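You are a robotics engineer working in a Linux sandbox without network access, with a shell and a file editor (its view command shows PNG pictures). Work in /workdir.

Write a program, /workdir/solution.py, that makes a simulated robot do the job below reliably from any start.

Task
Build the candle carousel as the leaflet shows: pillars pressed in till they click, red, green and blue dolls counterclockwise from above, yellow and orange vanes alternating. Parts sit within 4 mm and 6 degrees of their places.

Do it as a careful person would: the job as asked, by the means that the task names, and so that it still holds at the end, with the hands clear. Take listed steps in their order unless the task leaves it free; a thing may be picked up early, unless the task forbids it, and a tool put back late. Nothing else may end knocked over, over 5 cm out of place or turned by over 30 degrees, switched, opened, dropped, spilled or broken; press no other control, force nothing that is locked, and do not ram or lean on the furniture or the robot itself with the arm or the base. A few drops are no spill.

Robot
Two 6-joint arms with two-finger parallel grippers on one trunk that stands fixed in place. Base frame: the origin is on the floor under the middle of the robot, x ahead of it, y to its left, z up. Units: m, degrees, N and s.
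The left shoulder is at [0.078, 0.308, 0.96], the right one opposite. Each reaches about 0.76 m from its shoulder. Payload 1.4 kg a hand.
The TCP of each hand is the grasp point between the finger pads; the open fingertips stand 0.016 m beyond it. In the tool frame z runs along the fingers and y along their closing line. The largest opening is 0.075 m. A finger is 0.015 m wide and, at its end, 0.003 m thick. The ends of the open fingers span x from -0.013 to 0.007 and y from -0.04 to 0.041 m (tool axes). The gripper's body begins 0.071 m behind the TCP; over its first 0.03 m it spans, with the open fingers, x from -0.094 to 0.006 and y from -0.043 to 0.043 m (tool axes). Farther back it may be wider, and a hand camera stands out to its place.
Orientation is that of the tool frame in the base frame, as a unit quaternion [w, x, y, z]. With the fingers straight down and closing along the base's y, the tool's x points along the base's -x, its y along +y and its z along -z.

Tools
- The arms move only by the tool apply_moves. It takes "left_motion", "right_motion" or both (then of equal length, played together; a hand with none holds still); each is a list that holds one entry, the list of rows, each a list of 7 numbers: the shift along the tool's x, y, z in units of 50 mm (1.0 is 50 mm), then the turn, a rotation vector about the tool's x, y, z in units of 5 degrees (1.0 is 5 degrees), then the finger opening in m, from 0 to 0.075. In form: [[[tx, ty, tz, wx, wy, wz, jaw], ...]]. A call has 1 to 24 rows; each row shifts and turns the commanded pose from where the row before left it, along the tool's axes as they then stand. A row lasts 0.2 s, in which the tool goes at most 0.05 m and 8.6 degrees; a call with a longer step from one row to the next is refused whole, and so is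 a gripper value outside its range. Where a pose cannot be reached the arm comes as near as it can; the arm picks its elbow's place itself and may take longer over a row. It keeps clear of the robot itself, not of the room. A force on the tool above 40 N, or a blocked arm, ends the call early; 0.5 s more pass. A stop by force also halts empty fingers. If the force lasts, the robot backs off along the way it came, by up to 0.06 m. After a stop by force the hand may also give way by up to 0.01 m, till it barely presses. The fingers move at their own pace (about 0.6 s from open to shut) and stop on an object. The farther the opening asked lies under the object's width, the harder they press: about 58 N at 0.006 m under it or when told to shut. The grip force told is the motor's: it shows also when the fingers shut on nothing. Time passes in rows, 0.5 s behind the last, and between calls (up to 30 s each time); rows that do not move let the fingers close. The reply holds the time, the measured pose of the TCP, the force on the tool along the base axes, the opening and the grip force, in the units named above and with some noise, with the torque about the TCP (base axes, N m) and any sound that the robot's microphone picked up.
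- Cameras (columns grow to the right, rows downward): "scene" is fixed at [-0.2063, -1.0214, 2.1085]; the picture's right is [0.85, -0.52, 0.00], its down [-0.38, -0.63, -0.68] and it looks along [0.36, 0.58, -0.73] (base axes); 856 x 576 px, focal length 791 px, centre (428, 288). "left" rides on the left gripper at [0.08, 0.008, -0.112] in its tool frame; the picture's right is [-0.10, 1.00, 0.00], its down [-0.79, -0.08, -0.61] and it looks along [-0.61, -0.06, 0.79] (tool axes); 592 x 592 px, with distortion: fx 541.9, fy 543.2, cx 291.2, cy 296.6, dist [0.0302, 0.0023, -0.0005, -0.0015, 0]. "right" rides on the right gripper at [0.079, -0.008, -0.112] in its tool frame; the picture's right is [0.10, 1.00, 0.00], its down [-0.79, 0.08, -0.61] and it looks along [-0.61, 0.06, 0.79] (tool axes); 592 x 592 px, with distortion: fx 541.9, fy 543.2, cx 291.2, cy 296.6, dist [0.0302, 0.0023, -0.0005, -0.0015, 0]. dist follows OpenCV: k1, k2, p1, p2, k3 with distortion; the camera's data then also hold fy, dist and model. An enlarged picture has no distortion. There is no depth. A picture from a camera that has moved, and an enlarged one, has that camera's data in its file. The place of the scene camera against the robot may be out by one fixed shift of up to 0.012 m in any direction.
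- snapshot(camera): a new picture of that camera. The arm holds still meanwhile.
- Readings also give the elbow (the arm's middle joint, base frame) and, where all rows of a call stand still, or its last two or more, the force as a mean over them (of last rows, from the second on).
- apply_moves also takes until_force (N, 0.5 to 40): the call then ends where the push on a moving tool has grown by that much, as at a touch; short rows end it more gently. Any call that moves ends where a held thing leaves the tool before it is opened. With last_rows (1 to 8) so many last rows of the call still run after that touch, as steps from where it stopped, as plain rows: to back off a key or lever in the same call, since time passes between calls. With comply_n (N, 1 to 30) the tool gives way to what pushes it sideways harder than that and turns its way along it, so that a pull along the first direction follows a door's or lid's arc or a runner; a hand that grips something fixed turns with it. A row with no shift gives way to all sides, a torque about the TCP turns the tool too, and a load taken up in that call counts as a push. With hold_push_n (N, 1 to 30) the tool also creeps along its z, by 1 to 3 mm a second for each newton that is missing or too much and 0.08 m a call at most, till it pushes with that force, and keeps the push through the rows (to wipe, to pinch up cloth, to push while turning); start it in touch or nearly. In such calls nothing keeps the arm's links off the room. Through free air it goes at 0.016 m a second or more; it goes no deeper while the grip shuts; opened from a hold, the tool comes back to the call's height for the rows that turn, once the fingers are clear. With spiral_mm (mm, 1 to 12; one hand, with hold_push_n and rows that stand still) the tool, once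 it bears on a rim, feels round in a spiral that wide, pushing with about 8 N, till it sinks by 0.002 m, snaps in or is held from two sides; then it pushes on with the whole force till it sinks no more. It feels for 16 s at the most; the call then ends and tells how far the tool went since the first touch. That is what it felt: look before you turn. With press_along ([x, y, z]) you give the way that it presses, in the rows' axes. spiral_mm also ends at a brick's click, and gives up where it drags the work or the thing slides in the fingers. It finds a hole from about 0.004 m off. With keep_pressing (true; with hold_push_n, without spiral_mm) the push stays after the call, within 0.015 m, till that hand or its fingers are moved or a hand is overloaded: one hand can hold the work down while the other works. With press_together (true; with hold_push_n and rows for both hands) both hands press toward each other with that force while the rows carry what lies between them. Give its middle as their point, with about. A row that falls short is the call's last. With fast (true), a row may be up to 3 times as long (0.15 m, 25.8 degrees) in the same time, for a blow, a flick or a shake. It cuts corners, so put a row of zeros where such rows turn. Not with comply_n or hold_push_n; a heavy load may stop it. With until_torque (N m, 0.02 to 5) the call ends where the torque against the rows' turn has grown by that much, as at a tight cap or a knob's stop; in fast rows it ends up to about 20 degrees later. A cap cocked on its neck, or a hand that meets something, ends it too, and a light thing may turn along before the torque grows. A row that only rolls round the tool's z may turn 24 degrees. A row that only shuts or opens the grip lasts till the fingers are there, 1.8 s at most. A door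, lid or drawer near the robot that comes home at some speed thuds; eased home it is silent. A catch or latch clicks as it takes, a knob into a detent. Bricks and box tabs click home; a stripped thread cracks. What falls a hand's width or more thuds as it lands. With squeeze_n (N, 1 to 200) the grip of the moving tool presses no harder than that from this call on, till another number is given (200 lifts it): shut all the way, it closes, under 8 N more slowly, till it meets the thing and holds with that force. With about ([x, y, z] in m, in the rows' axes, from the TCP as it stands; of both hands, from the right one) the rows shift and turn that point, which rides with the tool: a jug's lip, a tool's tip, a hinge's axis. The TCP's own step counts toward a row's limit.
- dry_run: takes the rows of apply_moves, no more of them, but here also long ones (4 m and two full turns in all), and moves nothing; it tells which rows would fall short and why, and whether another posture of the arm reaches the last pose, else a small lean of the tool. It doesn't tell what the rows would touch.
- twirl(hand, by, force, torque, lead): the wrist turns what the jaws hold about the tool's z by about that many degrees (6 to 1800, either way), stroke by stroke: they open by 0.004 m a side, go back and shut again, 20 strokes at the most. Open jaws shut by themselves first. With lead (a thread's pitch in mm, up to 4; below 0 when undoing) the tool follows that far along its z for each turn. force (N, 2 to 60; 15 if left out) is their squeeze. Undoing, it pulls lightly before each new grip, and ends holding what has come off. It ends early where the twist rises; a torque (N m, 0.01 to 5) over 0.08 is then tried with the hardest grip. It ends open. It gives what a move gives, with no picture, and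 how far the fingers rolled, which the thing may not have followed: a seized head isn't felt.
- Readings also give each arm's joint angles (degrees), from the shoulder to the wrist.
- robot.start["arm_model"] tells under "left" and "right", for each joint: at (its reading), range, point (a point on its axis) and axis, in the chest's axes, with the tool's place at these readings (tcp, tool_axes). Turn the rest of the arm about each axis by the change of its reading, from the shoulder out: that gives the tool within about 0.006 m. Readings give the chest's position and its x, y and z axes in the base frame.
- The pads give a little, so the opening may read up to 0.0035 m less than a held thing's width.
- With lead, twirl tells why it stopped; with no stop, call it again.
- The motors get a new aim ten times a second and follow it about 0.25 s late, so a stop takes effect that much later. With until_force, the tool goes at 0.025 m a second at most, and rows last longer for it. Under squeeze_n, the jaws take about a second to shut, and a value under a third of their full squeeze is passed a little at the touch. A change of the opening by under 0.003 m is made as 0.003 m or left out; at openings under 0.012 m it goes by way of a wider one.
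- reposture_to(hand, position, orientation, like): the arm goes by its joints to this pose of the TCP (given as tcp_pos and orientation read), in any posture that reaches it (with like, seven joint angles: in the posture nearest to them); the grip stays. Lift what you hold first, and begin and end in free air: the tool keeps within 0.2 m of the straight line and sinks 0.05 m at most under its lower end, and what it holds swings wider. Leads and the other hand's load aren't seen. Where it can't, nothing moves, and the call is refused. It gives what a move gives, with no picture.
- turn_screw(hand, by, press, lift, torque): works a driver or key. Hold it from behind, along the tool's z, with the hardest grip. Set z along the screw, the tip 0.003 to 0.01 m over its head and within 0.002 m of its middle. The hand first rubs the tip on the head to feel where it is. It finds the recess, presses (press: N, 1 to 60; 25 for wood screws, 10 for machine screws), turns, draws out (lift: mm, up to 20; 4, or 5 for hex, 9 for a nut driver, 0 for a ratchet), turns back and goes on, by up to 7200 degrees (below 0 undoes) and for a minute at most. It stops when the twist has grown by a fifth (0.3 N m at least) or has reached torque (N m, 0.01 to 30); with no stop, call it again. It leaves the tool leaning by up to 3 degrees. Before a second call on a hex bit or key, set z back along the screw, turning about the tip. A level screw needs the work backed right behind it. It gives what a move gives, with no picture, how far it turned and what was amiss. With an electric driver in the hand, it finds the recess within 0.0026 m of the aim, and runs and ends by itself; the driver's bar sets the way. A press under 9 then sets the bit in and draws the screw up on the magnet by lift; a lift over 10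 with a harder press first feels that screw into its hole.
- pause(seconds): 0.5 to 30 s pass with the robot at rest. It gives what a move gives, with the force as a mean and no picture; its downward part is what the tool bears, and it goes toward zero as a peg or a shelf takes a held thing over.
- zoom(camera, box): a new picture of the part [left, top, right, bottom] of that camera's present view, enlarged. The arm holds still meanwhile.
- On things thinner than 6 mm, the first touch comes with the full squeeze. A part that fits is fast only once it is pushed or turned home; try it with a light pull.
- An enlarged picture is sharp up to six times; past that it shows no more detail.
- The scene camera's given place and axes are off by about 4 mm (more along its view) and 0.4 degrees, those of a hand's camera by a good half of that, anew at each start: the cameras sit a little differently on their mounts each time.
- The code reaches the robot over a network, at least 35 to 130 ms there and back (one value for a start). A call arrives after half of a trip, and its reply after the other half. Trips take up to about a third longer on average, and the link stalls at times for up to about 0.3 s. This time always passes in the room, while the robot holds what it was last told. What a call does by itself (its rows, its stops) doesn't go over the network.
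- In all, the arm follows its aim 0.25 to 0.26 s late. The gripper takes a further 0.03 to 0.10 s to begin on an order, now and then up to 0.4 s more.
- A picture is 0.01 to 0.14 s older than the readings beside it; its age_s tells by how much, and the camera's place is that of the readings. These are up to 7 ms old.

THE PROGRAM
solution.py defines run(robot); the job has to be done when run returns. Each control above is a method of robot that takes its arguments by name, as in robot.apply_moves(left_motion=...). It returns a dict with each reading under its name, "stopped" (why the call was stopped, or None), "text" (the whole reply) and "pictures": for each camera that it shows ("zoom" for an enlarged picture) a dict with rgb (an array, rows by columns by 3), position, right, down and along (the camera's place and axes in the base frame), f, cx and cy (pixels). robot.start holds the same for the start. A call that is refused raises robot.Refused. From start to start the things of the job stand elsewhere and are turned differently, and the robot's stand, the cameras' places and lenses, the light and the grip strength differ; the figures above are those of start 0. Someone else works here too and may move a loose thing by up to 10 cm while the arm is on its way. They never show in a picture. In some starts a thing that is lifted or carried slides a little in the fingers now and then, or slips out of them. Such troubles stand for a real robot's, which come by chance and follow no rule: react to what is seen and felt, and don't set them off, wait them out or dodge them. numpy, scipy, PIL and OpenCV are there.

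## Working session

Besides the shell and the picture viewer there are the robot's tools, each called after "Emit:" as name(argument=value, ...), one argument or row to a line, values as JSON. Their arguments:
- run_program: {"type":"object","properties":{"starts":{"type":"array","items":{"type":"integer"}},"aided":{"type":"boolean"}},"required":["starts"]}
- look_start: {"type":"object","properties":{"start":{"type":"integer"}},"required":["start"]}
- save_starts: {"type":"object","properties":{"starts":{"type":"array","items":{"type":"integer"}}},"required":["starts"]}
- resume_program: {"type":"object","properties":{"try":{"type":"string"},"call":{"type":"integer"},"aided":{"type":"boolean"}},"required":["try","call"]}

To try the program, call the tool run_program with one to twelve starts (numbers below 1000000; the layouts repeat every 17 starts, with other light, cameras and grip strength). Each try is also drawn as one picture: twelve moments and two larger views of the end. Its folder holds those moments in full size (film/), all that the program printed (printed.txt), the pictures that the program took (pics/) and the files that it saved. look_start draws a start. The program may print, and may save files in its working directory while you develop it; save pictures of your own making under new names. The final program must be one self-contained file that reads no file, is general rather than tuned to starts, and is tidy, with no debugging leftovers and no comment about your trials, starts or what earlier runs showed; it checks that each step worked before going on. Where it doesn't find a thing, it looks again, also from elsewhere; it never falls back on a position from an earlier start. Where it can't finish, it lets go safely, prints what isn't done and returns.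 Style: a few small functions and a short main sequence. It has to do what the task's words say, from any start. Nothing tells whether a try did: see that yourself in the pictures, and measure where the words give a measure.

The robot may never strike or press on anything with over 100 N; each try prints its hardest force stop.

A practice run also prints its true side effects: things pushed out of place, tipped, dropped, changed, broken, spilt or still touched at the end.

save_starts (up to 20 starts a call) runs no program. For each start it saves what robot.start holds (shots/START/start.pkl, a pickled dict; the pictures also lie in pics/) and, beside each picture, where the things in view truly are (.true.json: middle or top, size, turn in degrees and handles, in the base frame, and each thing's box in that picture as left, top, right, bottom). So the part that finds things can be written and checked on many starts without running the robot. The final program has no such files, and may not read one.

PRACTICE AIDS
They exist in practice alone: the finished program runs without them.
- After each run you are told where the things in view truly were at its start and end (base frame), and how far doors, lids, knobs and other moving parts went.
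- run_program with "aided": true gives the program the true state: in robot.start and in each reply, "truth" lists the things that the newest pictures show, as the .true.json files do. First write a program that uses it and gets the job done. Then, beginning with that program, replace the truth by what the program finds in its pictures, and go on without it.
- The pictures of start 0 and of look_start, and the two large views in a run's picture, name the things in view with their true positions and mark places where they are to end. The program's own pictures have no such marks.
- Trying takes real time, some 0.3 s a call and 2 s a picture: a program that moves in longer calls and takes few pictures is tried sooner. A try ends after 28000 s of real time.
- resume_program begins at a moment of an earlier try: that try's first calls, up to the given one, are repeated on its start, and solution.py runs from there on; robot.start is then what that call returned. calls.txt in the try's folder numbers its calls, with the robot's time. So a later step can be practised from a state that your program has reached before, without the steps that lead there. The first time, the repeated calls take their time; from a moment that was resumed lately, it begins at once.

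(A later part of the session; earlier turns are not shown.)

View /workdir/pics/a.png

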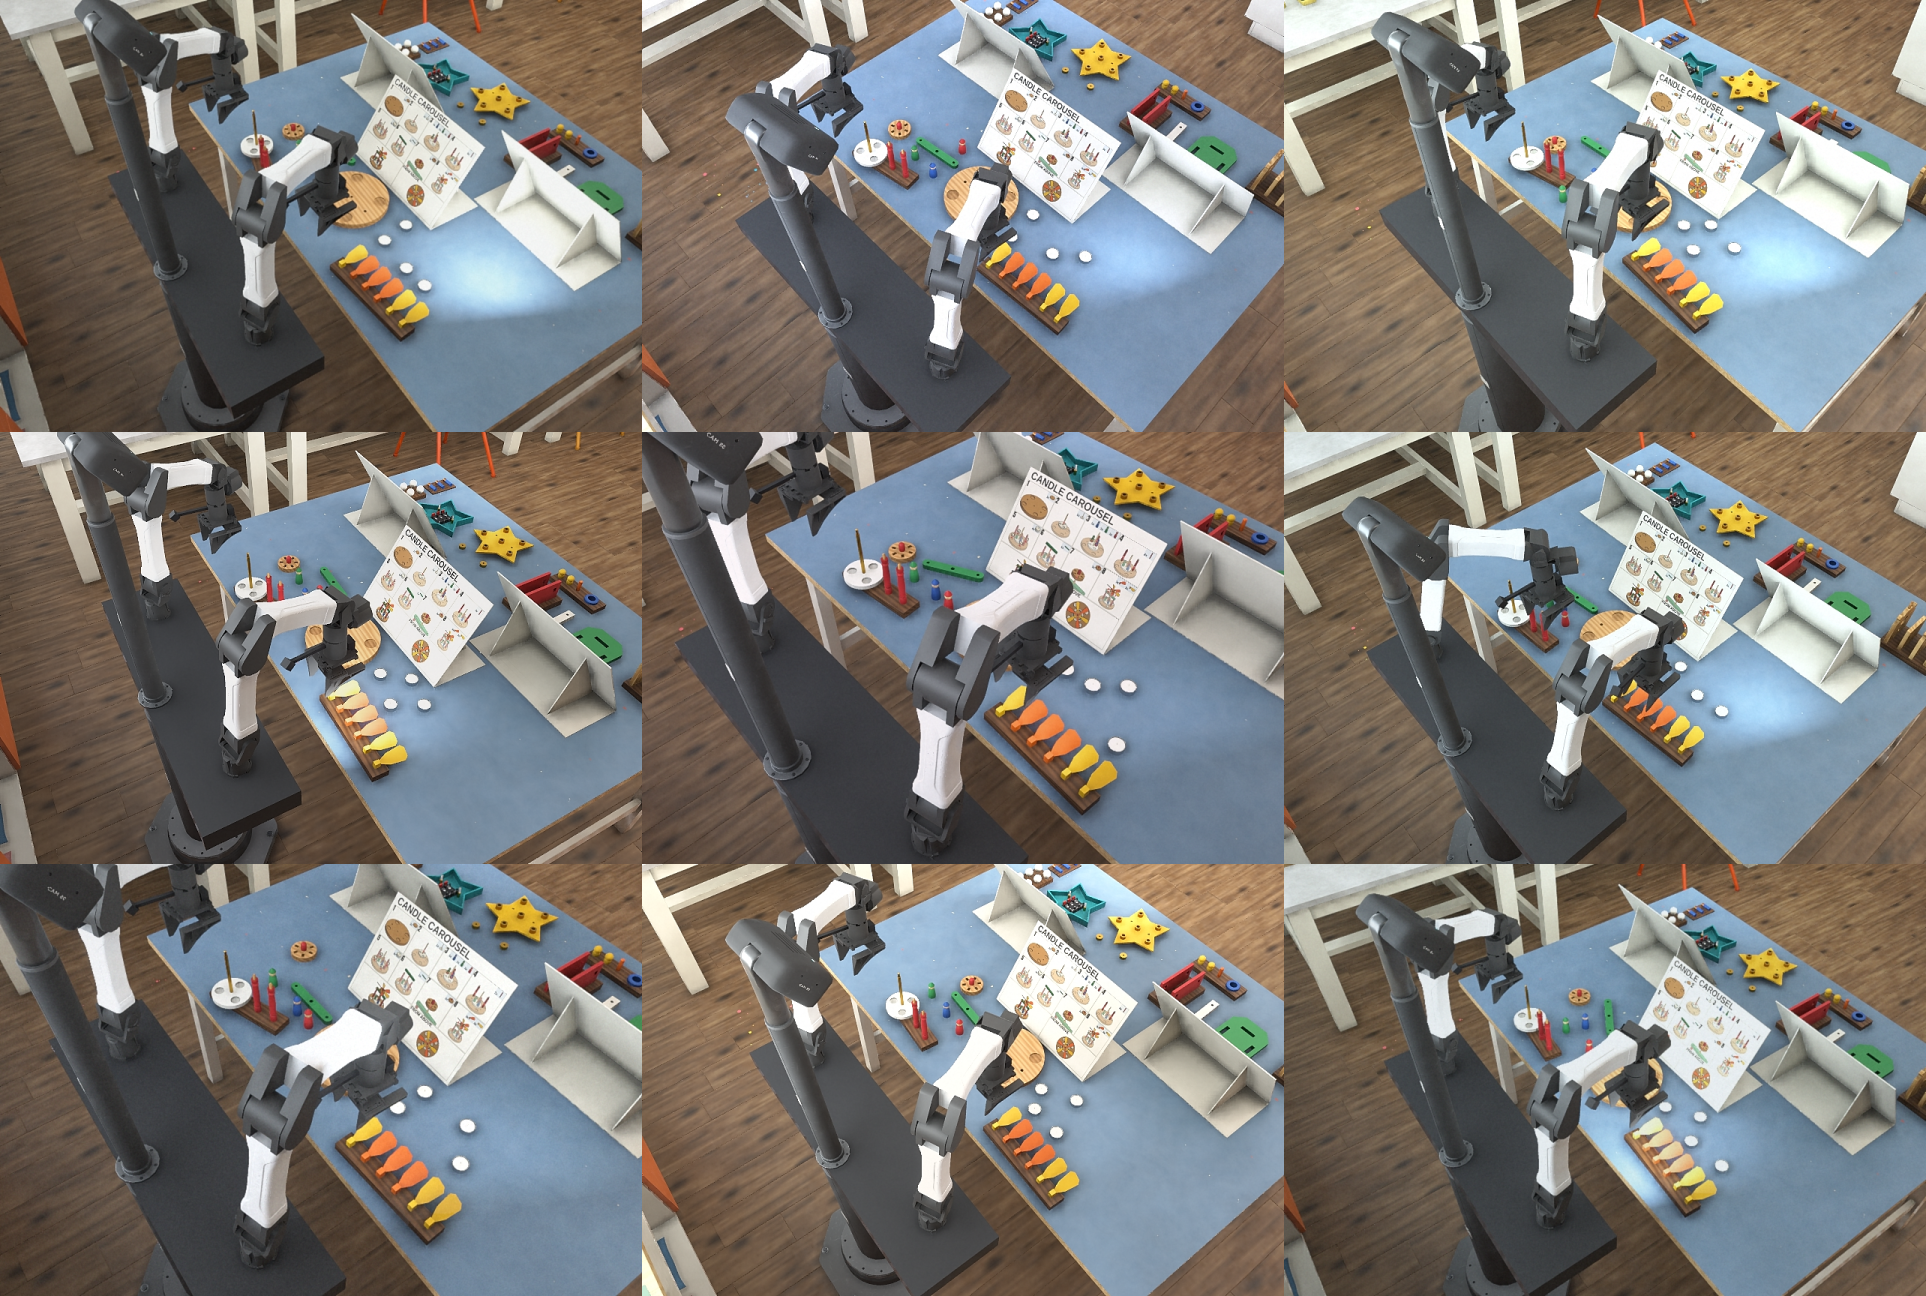

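View /workdir/pics/b.png

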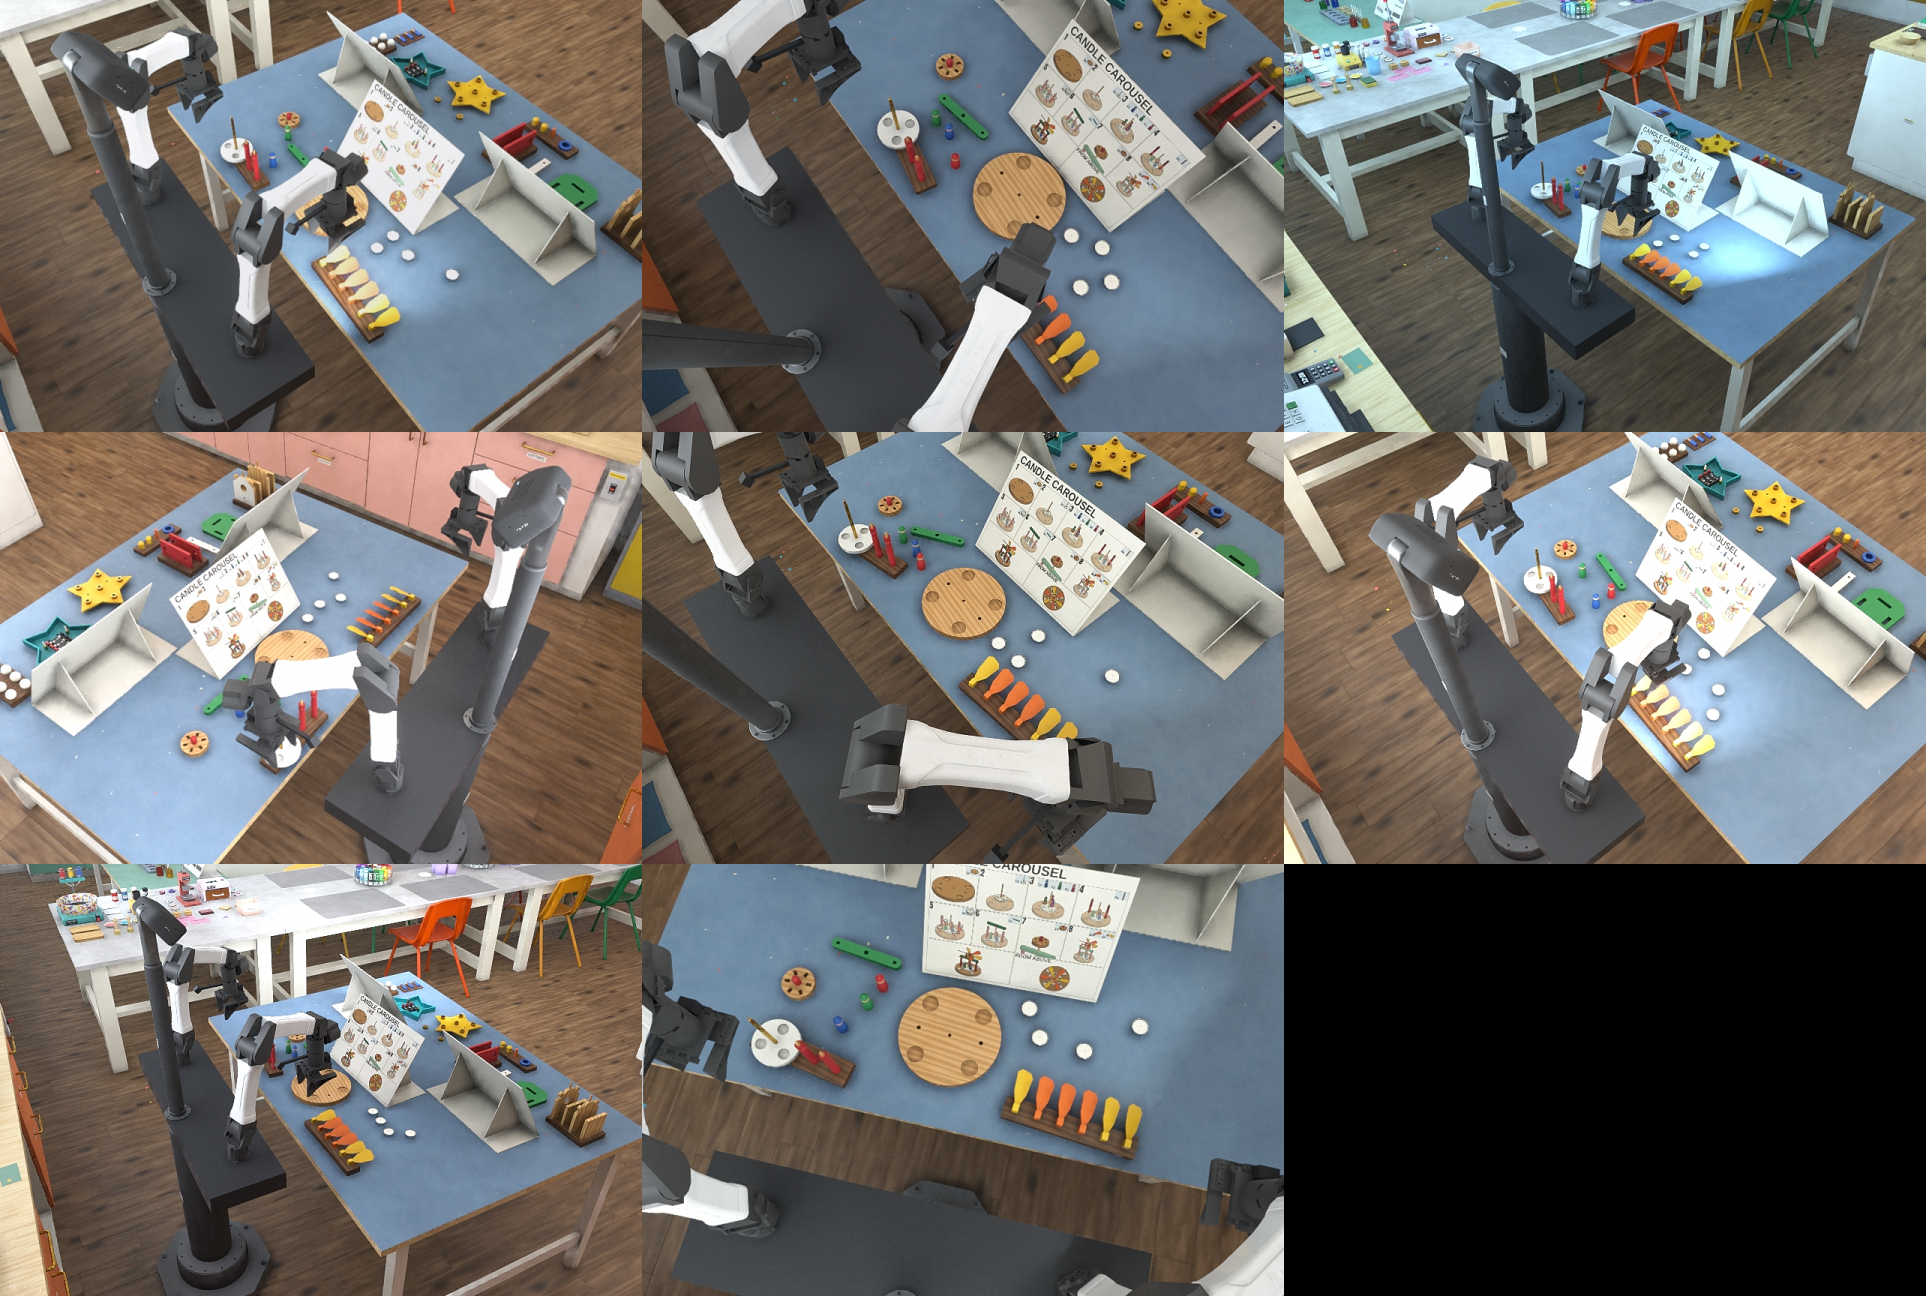

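```bash
cd /workdir; cat > solution.py <<'E'
import numpy as np
def proj(p,X):
    d=np.array(X)-p['position']
    return np.array([p['cx']+p['f']*d@p['right']/(d@p['along']),p['cy']+p['f']*d@p['down']/(d@p['along'])])
def run(robot):
    print([a for a in dir(robot) if not a.startswith('_')])
    print(robot.start.get('truth'))
    for box in ([625,0,655+20,50],[370,0,660,195],[380,10,520,105],[510,10,650,115],[375,60,515,155],[490,80,630,180]):
        r=robot.zoom(camera='scene',box=box)
        print(r['text'],r['pictures']['zoom']['rgb'].shape)
    p=robot.start['pictures']['scene']
    for X,w in (([.531,.046,.76],80),([.42,.38,.8],80),([.58,.427,.76],40),([.56,.27,.76],75),([.42,-.2,.76],50)):
        u=proj(p,X)
        r=robot.zoom(camera='scene',box=[int(u[0]-w),int(u[1]-w),int(u[0]+w),int(u[1]+w)])
        print(r['text'],{k:(v.shape if k=='rgb' else v) for k,v in r['pictures']['zoom'].items()})
E
```

```text
(no output)
```

Emit:
run_program(
  starts=[16],
  aided=true,
)

```text
start 16: the program ran to its end; ended at 1 s after 11 calls; force stops 0; side effects: none; picture: runs/003_start16/film.png
truly, at the start (base frame, m): carousel base middle [0.531, 0.046, 0.75], turned -92.0 degrees; doll turntable middle [0.423, 0.423, 0.834], turned -101.0 degrees; red carousel doll middle [0.619, 0.231, 0.773], turned -93.0 degrees; green carousel doll middle [0.566, 0.253, 0.773], turned -81.0 degrees; blue carousel doll middle [0.499, 0.296, 0.773], turned -68.0 degrees; carousel bridge middle [0.693, 0.291, 0.747], turned -98.0 degrees; rotor hub middle [0.581, 0.427, 0.762], turned -89.0 degrees; yellow vane middle [0.435, -0.137, 0.766], turned -5.0 degrees; orange vane middle [0.43, -0.187, 0.766], turned -5.0 degrees; yellow vane middle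 [0.416, -0.336, 0.766], turned -5.0 degrees; orange vane middle [0.426, -0.237, 0.766], turned -5.0 degrees; yellow vane middle [0.412, -0.386, 0.766], turned -5.0 degrees; orange vane middle [0.421, -0.287, 0.766], turned -5.0 degrees; tea light middle [0.574, -0.157, 0.748], turned -101.0 degrees; tea light middle [0.639, -0.12, 0.748], turned -87.0 degrees; tea light middle [0.565, -0.262, 0.748], turned -83.0 degrees
truly, at the end (base frame, m): carousel base middle [0.531, 0.046, 0.75], turned -92.0 degrees; doll turntable middle [0.423, 0.423, 0.834], turned -101.0 degrees; red carousel doll middle [0.619, 0.231, 0.773], turned -93.0 degrees; green carousel doll middle [0.566, 0.253, 0.773], turned -81.0 degrees; blue carousel doll middle [0.499, 0.296, 0.773], turned -68.0 degrees; carousel bridge middle [0.693, 0.291, 0.747], turned -98.0 degrees; rotor hub middle [0.581, 0.427, 0.762], turned -89.0 degrees; yellow vane middle [0.435, -0.137, 0.766], turned -5.0 degrees; orange vane middle [0.43, -0.187, 0.766], turned -5.0 degrees; yellow vane middle [0.416, -0.336, 0.766], turned -5.0 degrees; orange vane middle [0.426, -0.237, 0.766], turned -5.0 degrees; yellow vane middle [0.412, -0.386, 0.766], turned -5.0 degrees; orange vane middle [0.421, -0.287, 0.766], turned -5.0 degrees; tea light middle [0.574, -0.157, 0.748], turned -101.0 degrees; tea light middle [0.639, -0.12, 0.748], turned -87.0 degrees; tea light middle [0.565, -0.262, 0.748], turned -83.0 degrees
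 2, 'foot_top_z': [0.745, 0.787]}, {'name': 'orange vane', 'centre': [0.421, -0.287, 0.766], 'size': [0.096, 0.038, 0.039], 'yaw': -5.0, 'tilt': 2, 'foot_top_z': [0.745, 0.787]}, {'name': 'tea light', 'centre': [0.574, -0.157, 0.748], 'size': [0.038, 0.038, 0.016], 'yaw': -101.0, 'tilt': 0, 'foot_top_z': [0.74, 0.756]}, {'name': 'tea light', 'centre': [0.639, -0.12, 0.748], 'size': [0.038, 0.038, 0.016], 'yaw': -87.0, 'tilt': 0, 'foot_top_z': [0.74, 0.756]}, {'name': 'tea light', 'centre': [0.565, -0.262, 0.748], 'size': [0.038, 0.038, 0.016], 'yaw': -83.0, 'tilt': 0, 'foot_top_z': [0.74, 0.756]}]
11.52 times; it has an f, cx and cy of its own (576, 856, 3)
2.95 times; it has an f, cx and cy of its own (576, 856, 3)
6.06 times; it has an f, cx and cy of its own (576, 856, 3)
5.49 times; it has an f, cx and cy of its own (576, 856, 3)
6.06 times; it has an f, cx and cy of its own (576, 856, 3)
5.76 times; it has an f, cx and cy of its own (576, 856, 3)
3.60 times; it has an f, cx and cy of its own {'position': array([ 0.1611, -0.0708,  1.8566]), 'right': array([ 0.2188, -0.9758,  0.    ]), 'down': array([-0.9474, -0.2125, -0.2395]), 'along': array([ 0.2337,  0.0524, -0.9709]), 'f': 2395.9, 'cx': 496.4, 'cy': 522.0, 'age_s': 0.028, 'rgb': (576, 856, 3)}
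3.60 times; it has an f, cx and cy of its own {'position': array([ 0.1611, -0.0708,  1.8566]), 'right': array([ 0.2188, -0.9758,  0.    ]), 'down': array([-0.9474, -0.2125, -0.2395]), 'along': array([ 0.2337,  0.0524, -0.9709]), 'f': 2395.9, 'cx': 1256.0, 'cy': 478.8, 'age_s': 0.041, 'rgb': (576, 856, 3)}
7.20 times; it has an f, cx and cy of its own {'position': array([ 0.1611, -0.0708,  1.8566]), 'right': array([ 0.2188, -0.9758,  0.    ]), 'down': array([-0.9474, -0.2125, -0.2395]), 'along': array([ 0.2337,  0.0524, -0.9709]), 'f': 4791.8, 'cx': 2019.2, 'cy': 1260.0, 'age_s': 0.021, 'rgb': (576, 856, 3)}
3.84 times; it has an f, cx and cy of its own {'position': array([ 0.1611, -0.0708,  1.8566]), 'right': array([ 0.2188, -0.9758,  0.    ]), 'down': array([-0.9474, -0.2125, -0.2395]), 'along': array([ 0.2337,  0.0524, -0.9709]), 'f': 2555.6, 'cx': 961.8, 'cy': 698.9, 'age_s': 0.044, 'rgb': (576, 856, 3)}
5.76 times; it has an f, cx and cy of its own {'position': array([ 0.1611, -0.0708,  1.8566]), 'right': array([ 0.2188, -0.9758,  0.    ]), 'down': array([-0.9474, -0.2125, -0.2395]), 'along': array([ 0.2337,  0.0524, -0.9709]), 'f': 3833.4, 'cx': -194.1, 'cy': 138.2, 'age_s': 0.024, 'rgb': (576, 856, 3)}
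```

```bash
cd /workdir; ls -R runs/003_start16; head -c 600 runs/003_start16/printed.txt; cat runs/003_start16/calls.txt; python3 -c "
import cv2,numpy as np,glob
f=sorted(glob.glob('runs/003_start16/pics/*zoom*.png'));print(f)
i=[cv2.imread(a) for a in f]
cv2.imwrite('pics/a.png',np.vstack([np.hstack(i[2:4]),np.hstack(i[4:6])]))
cv2.imwrite('pics/b.png',np.vstack([np.hstack(i[6:8]),np.hstack(i[8:10]),np.hstack([i[10],i[1]])]))
"
```

```text
runs/003_start16:
calls.txt
film
film.png
pics
printed.txt
solution.py

runs/003_start16/film:
00_0s.png
01_0s.png
02_0s.png
03_0s.png
04_0s.png
05_0s.png
06_1s.png
07_1s.png
08_1s.png
09_1s.png
10_1s.png
11_1s.png

runs/003_start16/pics:
000_left.json
000_left.png
000_right.json
000_right.png
000_scene.json
000_scene.png
001_zoom.json
001_zoom.png
002_zoom.json
002_zoom.png
003_zoom.json
003_zoom.png
004_zoom.json
004_zoom.png
005_zoom.json
005_zoom.png
006_zoom.json
006_zoom.png
007_zoom.json
007_zoom.png
008_zoom.json
008_zoom.png
009_zoom.json
009_zoom.png
010_zoom.json
010_zoom.png
011_zoom.json
011_zoom.png
['Refused', 'start']
[{'name': 'carousel base', 'centre': [0.531, 0.046, 0.75], 'size': [0.233, 0.233, 0.02], 'yaw': -92.0, 'tilt': 0, 'foot_top_z': [0.74, 0.76]}, {'name': 'doll turntable', 'centre': [0.423, 0.423, 0.834], 'size': [0.108, 0.108, 0.173], 'yaw': -101.0, 'tilt': 0, 'foot_top_z': [0.747, 0.92], 'handles': [[0.423, 0.423, 0.861]]}, {'name': 'red carousel doll', 'centre': [0.619, 0.231, 0.773], 'size': [0.026, 0.026, 0.066], 'yaw': -93.0, 'tilt': 0, 'foot_top_z': [0.74, 0.806]}, {'name': 'green carousel doll', 'centre': [0.566, 0.253, 0.773], 'size': [0.026, 0.026, 0.066], 'yaw': -1 0.1 s zoom
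2 0.1 s zoom
3 0.2 s zoom
4 0.3 s zoom
5 0.4 s zoom
6 0.5 s zoom
7 0.5 s zoom
8 0.6 s zoom
9 0.7 s zoom
10 0.8 s zoom
11 0.8 s zoom
['runs/003_start16/pics/001_zoom.png', 'runs/003_start16/pics/002_zoom.png', 'runs/003_start16/pics/003_zoom.png', 'runs/003_start16/pics/004_zoom.png', 'runs/003_start16/pics/005_zoom.png', 'runs/003_start16/pics/006_zoom.png', 'runs/003_start16/pics/007_zoom.png', 'runs/003_start16/pics/008_zoom.png', 'runs/003_start16/pics/009_zoom.png', 'runs/003_start16/pics/010_zoom.png', 'runs/003_start16/pics/011_zoom.png']
```

View /workdir/pics/a.png

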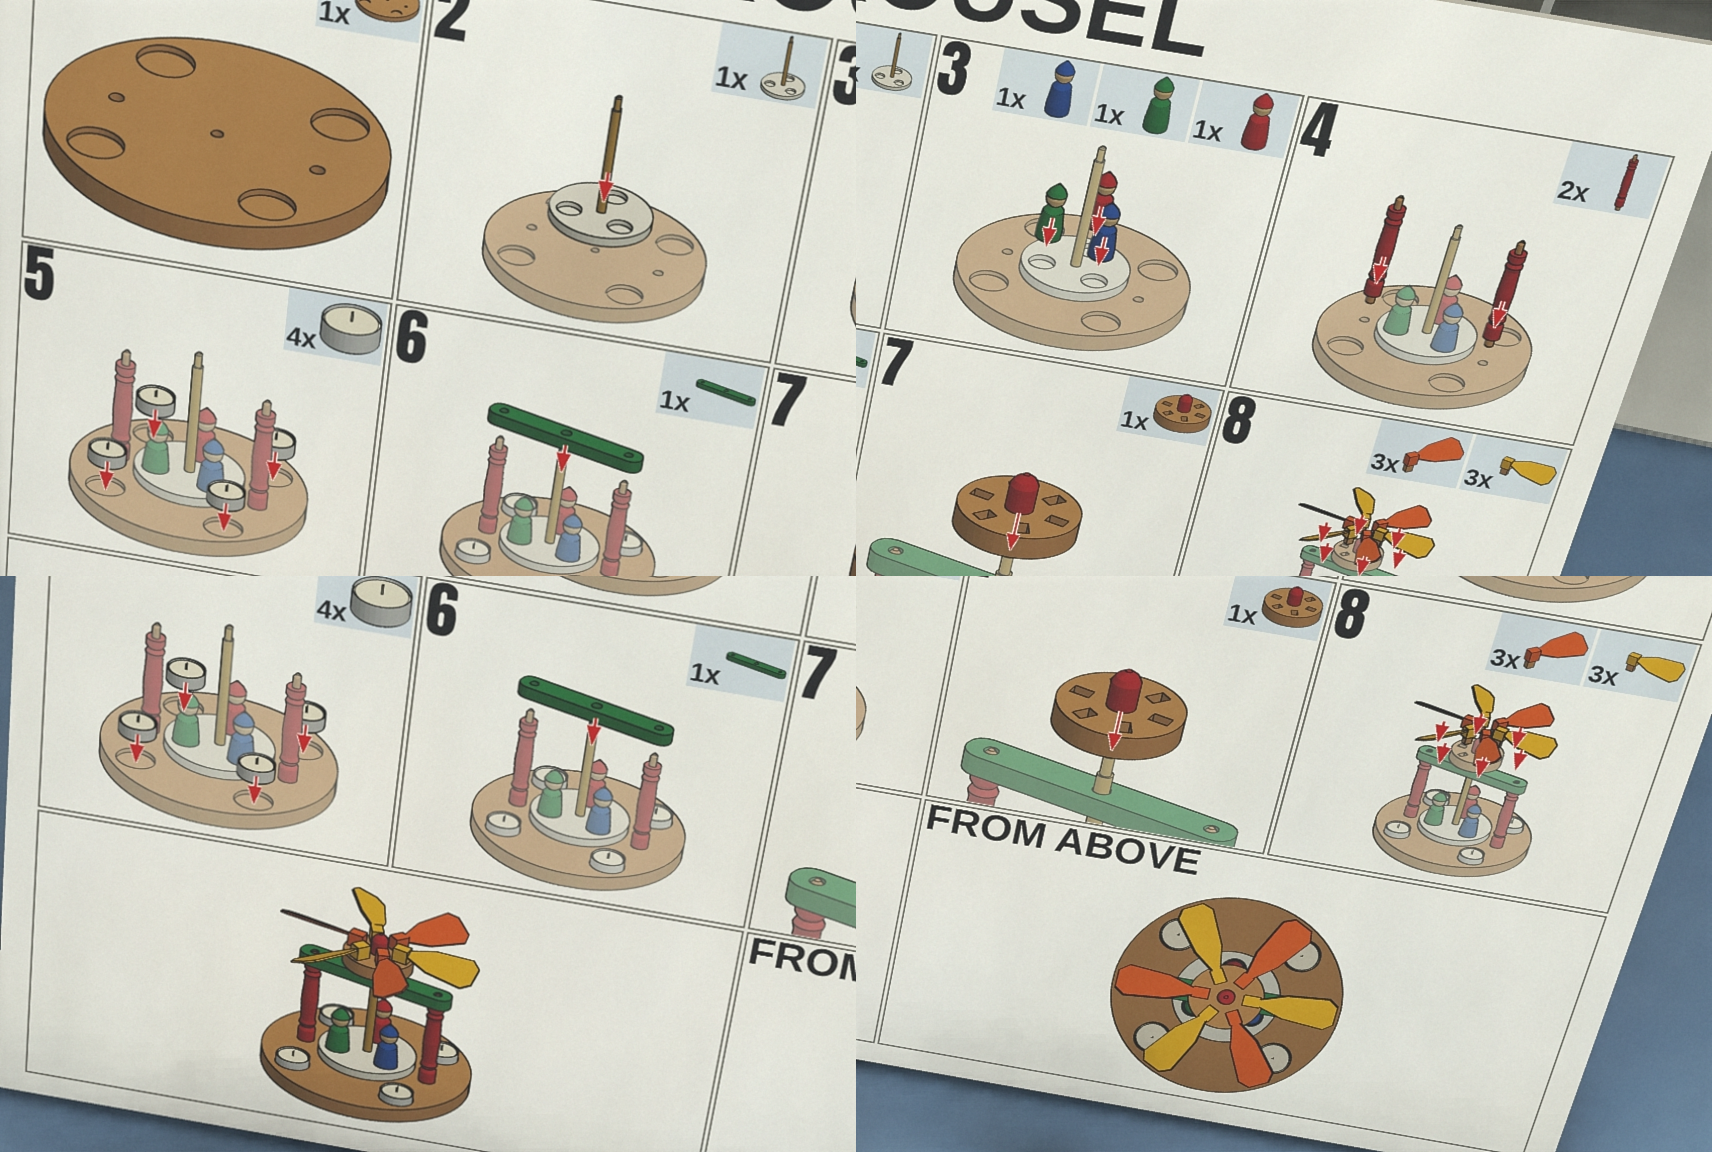

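View /workdir/pics/b.png

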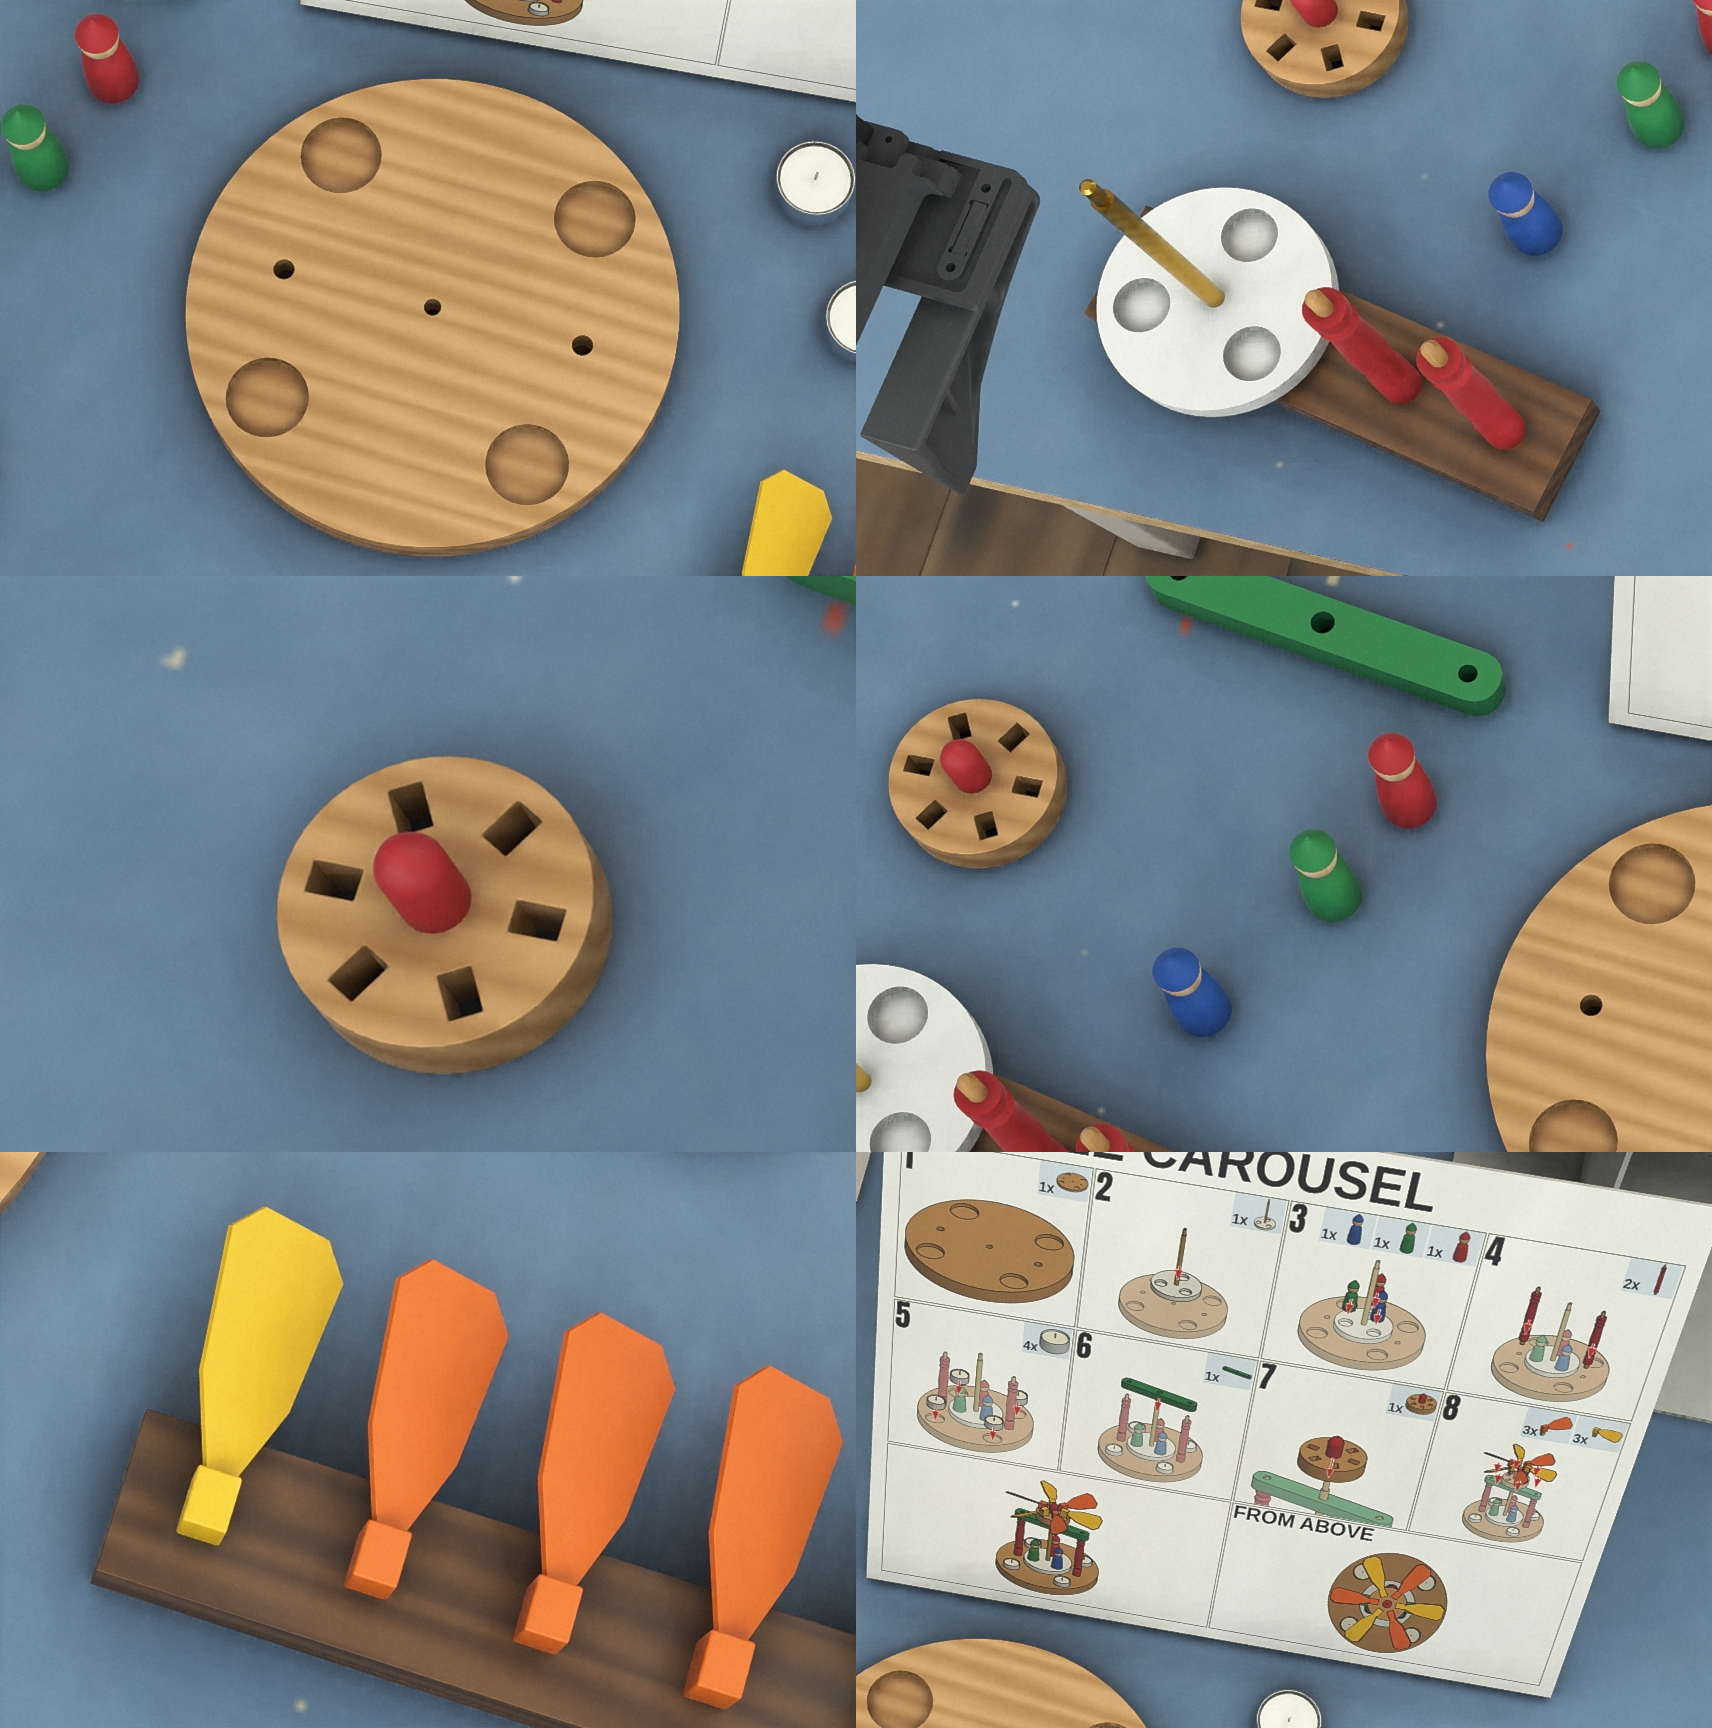

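View /workdir/runs/003_start16/film.png

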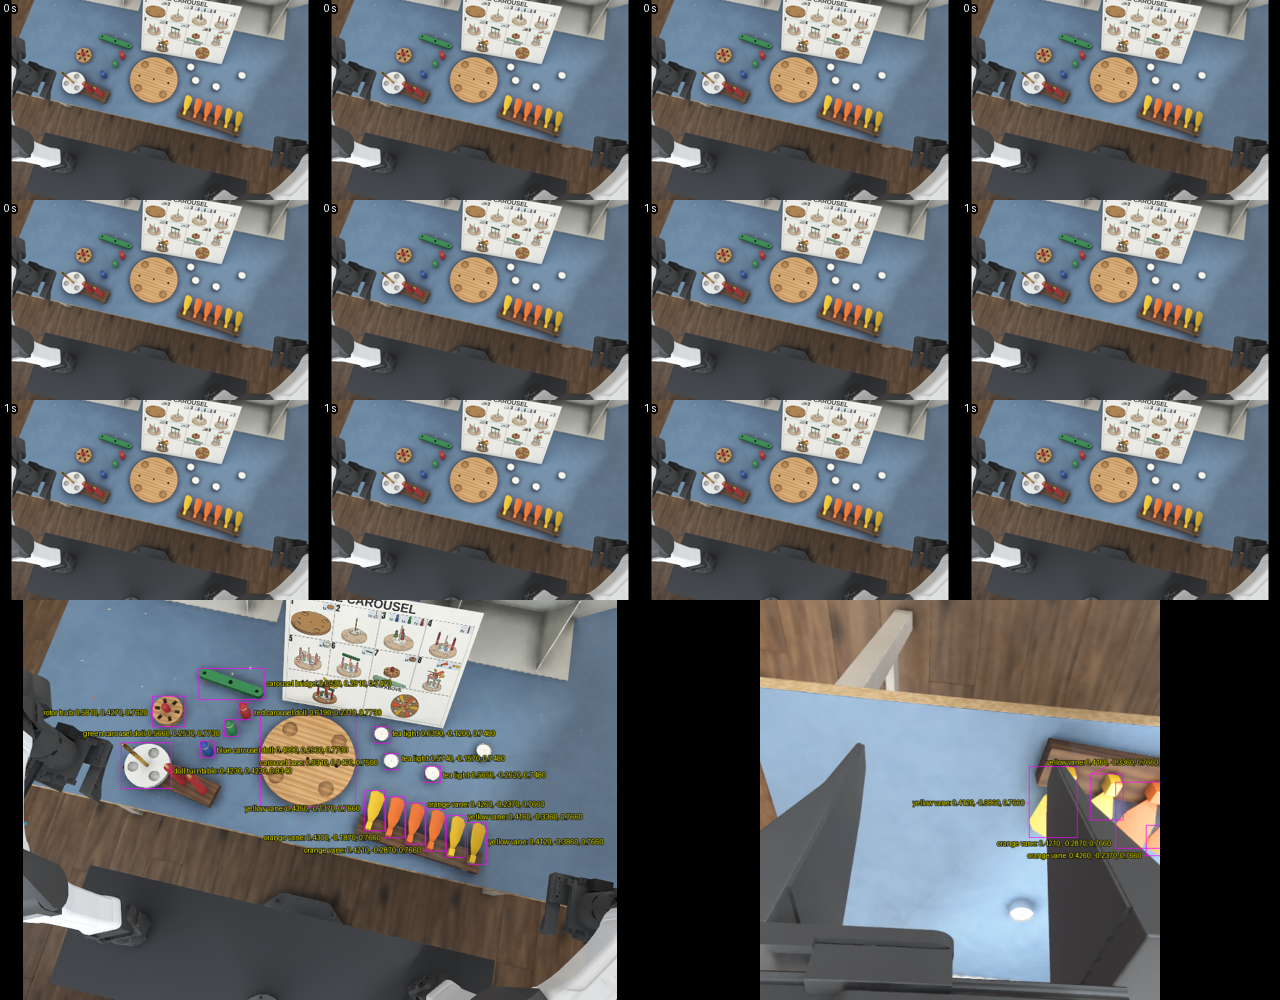

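```bash
cd /workdir; mkdir -p dev; cat > solution.py <<'E'
import numpy as np, os, sys, time, pickle
from scipy.spatial.transform import Rotation as Rot
def pose(r,h):
    q=r[h+'_orientation']; T=np.eye(4); T[:3,:3]=Rot.from_quat([q[1],q[2],q[3],q[0]]).as_matrix(); T[:3,3]=r[h+'_tcp_pos']; return T
def rows(A,B,jaw,step=.04):
    n=int(max(1,np.ceil(np.linalg.norm(B[:3,3]-A[:3,3])/step),np.ceil(np.degrees(Rot.from_matrix(A[:3,:3].T@B[:3,:3]).magnitude())/8)))
    w=Rot.from_matrix(A[:3,:3].T@B[:3,:3]).as_rotvec()/n; d=(B[:3,3]-A[:3,3])/n; R=A[:3,:3]; out=[]
    for i in range(n):
        out.append([*map(float,R.T@d/.05),*map(float,np.degrees(w)/5),jaw]); R=R@Rot.from_rotvec(w).as_matrix()
    return out
def run(robot):
    print(os.getcwd(), os.path.exists('/workdir/dev'), os.cpu_count())
    C=pose(robot.start,'left')
    def go(B,**k):
        nonlocal C
        t=time.time()
        r=robot.apply_moves(left_motion=[rows(C,B,.075)],**k); C=B.copy(); P=pose(r,'left')
        print('%.1f real %.2f'%(r['time'],time.time()-t),'cmd',np.round(C[:3,3]*1000,1),'err',np.round((P[:3,3]-C[:3,3])*1000,1),np.round(np.degrees(Rot.from_matrix(P[:3,:3]@C[:3,:3].T).as_rotvec()),2),r['left_joint angles'],r['left_force'],list(r['pictures']))
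        return r
    B=C.copy(); B[2,3]=1.0; r=go(B); print(r['text'],list(r))
    B=np.diag([-1.,1,-1,1]); B[:3,3]=[.5,.1,1.0]; go(B)
    B[:3,3]=[.53,.05,.86]; go(B)
    go(B);go(B)
    for ax in (0,1,2):
        for s in (1,-1):
            for i in range(8):
                B[ax,3]+=s*.001; go(B)
    t=time.time();r=robot.snapshot(camera='left');print(time.time()-t,r['text'],list(r)); print({k:v for k,v in r['pictures']['left'].items() if k!='rgb'})
    t=time.time();r=robot.zoom(camera='left',box=[200,150,400,350]);print(time.time()-t,r['text']); print({k:v for k,v in r['pictures']['zoom'].items() if k!='rgb'})
    t=time.time();r=robot.snapshot(camera='scene');print(time.time()-t,r['text'])
    print(robot.dry_run(left_motion=[[[-8,0,0,0,0,0,.07]]]))
    print(robot.pause(seconds=1))
E
```

```text
(no output)
```

Emit:
run_program(
  starts=[16],
)

```text
start 16: the program ran to its end; ended at 44 s after 58 calls; force stops 0; side effects: none; picture: runs/004_start16/film.png
truly, at the start (base frame, m): carousel base middle [0.531, 0.046, 0.75], turned -92.0 degrees; doll turntable middle [0.423, 0.423, 0.834], turned -101.0 degrees; red carousel doll middle [0.619, 0.231, 0.773], turned -93.0 degrees; green carousel doll middle [0.566, 0.253, 0.773], turned -81.0 degrees; blue carousel doll middle [0.499, 0.296, 0.773], turned -68.0 degrees; carousel bridge middle [0.693, 0.291, 0.747], turned -98.0 degrees; rotor hub middle [0.581, 0.427, 0.762], turned -89.0 degrees; yellow vane middle [0.435, -0.137, 0.766], turned -5.0 degrees; orange vane middle [0.43, -0.187, 0.766], turned -5.0 degrees; yellow vane middle [0.416, -0.336, 0.766], turned -5.0 degrees; orange vane middle [0.426, -0.237, 0.766], turned -5.0 degrees; yellow vane middle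 [0.412, -0.386, 0.766], turned -5.0 degrees; orange vane middle [0.421, -0.287, 0.766], turned -5.0 degrees; tea light middle [0.574, -0.157, 0.748], turned -101.0 degrees; tea light middle [0.639, -0.12, 0.748], turned -87.0 degrees; tea light middle [0.565, -0.262, 0.748], turned -83.0 degrees
truly, at the end (base frame, m): carousel base middle [0.531, 0.046, 0.75], turned -92.0 degrees; doll turntable middle [0.423, 0.423, 0.834], turned -101.0 degrees; red carousel doll middle [0.619, 0.231, 0.773], turned -93.0 degrees; green carousel doll middle [0.566, 0.253, 0.773], turned -81.0 degrees; blue carousel doll middle [0.499, 0.296, 0.773], turned -68.0 degrees; carousel bridge middle [0.693, 0.291, 0.747], turned -98.0 degrees; rotor hub middle [0.581, 0.427, 0.762], turned -89.0 degrees; yellow vane middle [0.435, -0.137, 0.766], turned -5.0 degrees; orange vane middle [0.43, -0.187, 0.766], turned -5.0 degrees; yellow vane middle [0.416, -0.336, 0.766], turned -5.0 degrees; orange vane middle [0.426, -0.237, 0.766], turned -5.0 degrees; yellow vane middle [0.412, -0.386, 0.766], turned -5.0 degrees; orange vane middle [0.421, -0.287, 0.766], turned -5.0 degrees; tea light middle [0.574, -0.157, 0.748], turned -101.0 degrees; tea light middle [0.639, -0.12, 0.748], turned -87.0 degrees; tea light middle [0.565, -0.262, 0.748], turned -83.0 degrees
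: 296.6, 'fy': 543.2, 'dist': array([ 0.0302,  0.0023, -0.0005, -0.0015,  0.    ]), 'model': 'radial', 'age_s': 0.028}
1.1558356285095215 2.96 times; it has an f, cx and cy of its own
{'position': array([0.3598, 0.1974, 0.9712]), 'right': array([ 0.0967,  0.9953, -0.0012]), 'down': array([ 0.7938, -0.0763,  0.6034]), 'along': array([ 0.6005, -0.0592, -0.7974]), 'f': 1605.2, 'cx': 269.6, 'cy': 433.0, 'age_s': 0.041}
1.1869661808013916 taken
{'stopped': None, 'text': 'left hand would fall short: row 1 (row 1: joint 4 at its end (1 is at the shoulder); short by 0.32 m and 0.0 degrees; no clear posture reaches the last pose from here)', 'left hand would fall short': 'row 1 (row 1: joint 4 at its end (1 is at the shoulder); short by 0.32 m and 0.0 degrees; no clear posture reaches the last pose from here)', 'pictures': {}}
{'stopped': None, 'text': 'time: 43.9\nleft_tcp_pos: [0.4386, 0.1903, 0.8588]\nleft_orientation: [-0.005, -0.002, 1.0, 0.0]\nleft_force: [-0.9, 0.2, 0.4]\nleft_mean force: [-0.45, 0.65, 0.08]\nleft_torque: [-0.04, 0.08, -0.05]\nleft_finger_gap: 0.075\nleft_grip_force: 0.0\nleft_joint angles: [14.5, 41.2, 0.0, 76.3, 63.0, 89.9, 14.6]\nleft_elbow: [0.248, 0.2509, 1.159]\nright_tcp_pos: [0.2384, -0.4908, 0.9944]\nright_orientation: [0.001, 0.007, 1.0, 0.003]\nright_force: [0.2, -1.1, 0.0]\nright_mean force: [-0.16, -0.3, -0.05]\nright_torque: [0.0, -0.01, 0.03]\nright_finger_gap: 0.075\nright_grip_force: 0.0\nright_joint angles: [-40.9, 4.8, 0.0, 96.3, 79.0, 89.7, -40.1]\nright_elbow: [0.0917, -0.327, 1.2231]\nchest position: [-0.0, 0.0, 0.9601]\nchest axes: [[1.0, 0.0, 0.0], [0.0, 1.0, 0.0], [0.0, 0.0, 1.0]]', 'time': 43.9, 'left_tcp_pos': [0.4386, 0.1903, 0.8588], 'left_orientation': [-0.005, -0.002, 1.0, 0.0], 'left_force': [-0.9, 0.2, 0.4], 'left_mean force':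 [-0.45, 0.65, 0.08], 'left_torque': [-0.04, 0.08, -0.05], 'left_finger_gap': 0.075, 'left_grip_force': 0.0, 'left_joint angles': [14.5, 41.2, 0.0, 76.3, 63.0, 89.9, 14.6], 'left_elbow': [0.248, 0.2509, 1.159], 'right_tcp_pos': [0.2384, -0.4908, 0.9944], 'right_orientation': [0.001, 0.007, 1.0, 0.003], 'right_force': [0.2, -1.1, 0.0], 'right_mean force': [-0.16, -0.3, -0.05], 'right_torque': [0.0, -0.01, 0.03], 'right_finger_gap': 0.075, 'right_grip_force': 0.0, 'right_joint angles': [-40.9, 4.8, 0.0, 96.3, 79.0, 89.7, -40.1], 'right_elbow': [0.0917, -0.327, 1.2231], 'chest position': [-0.0, 0.0, 0.9601], 'chest axes': [[1.0, 0.0, 0.0], [0.0, 1.0, 0.0], [0.0, 0.0, 1.0]], 'pictures': {}}
```

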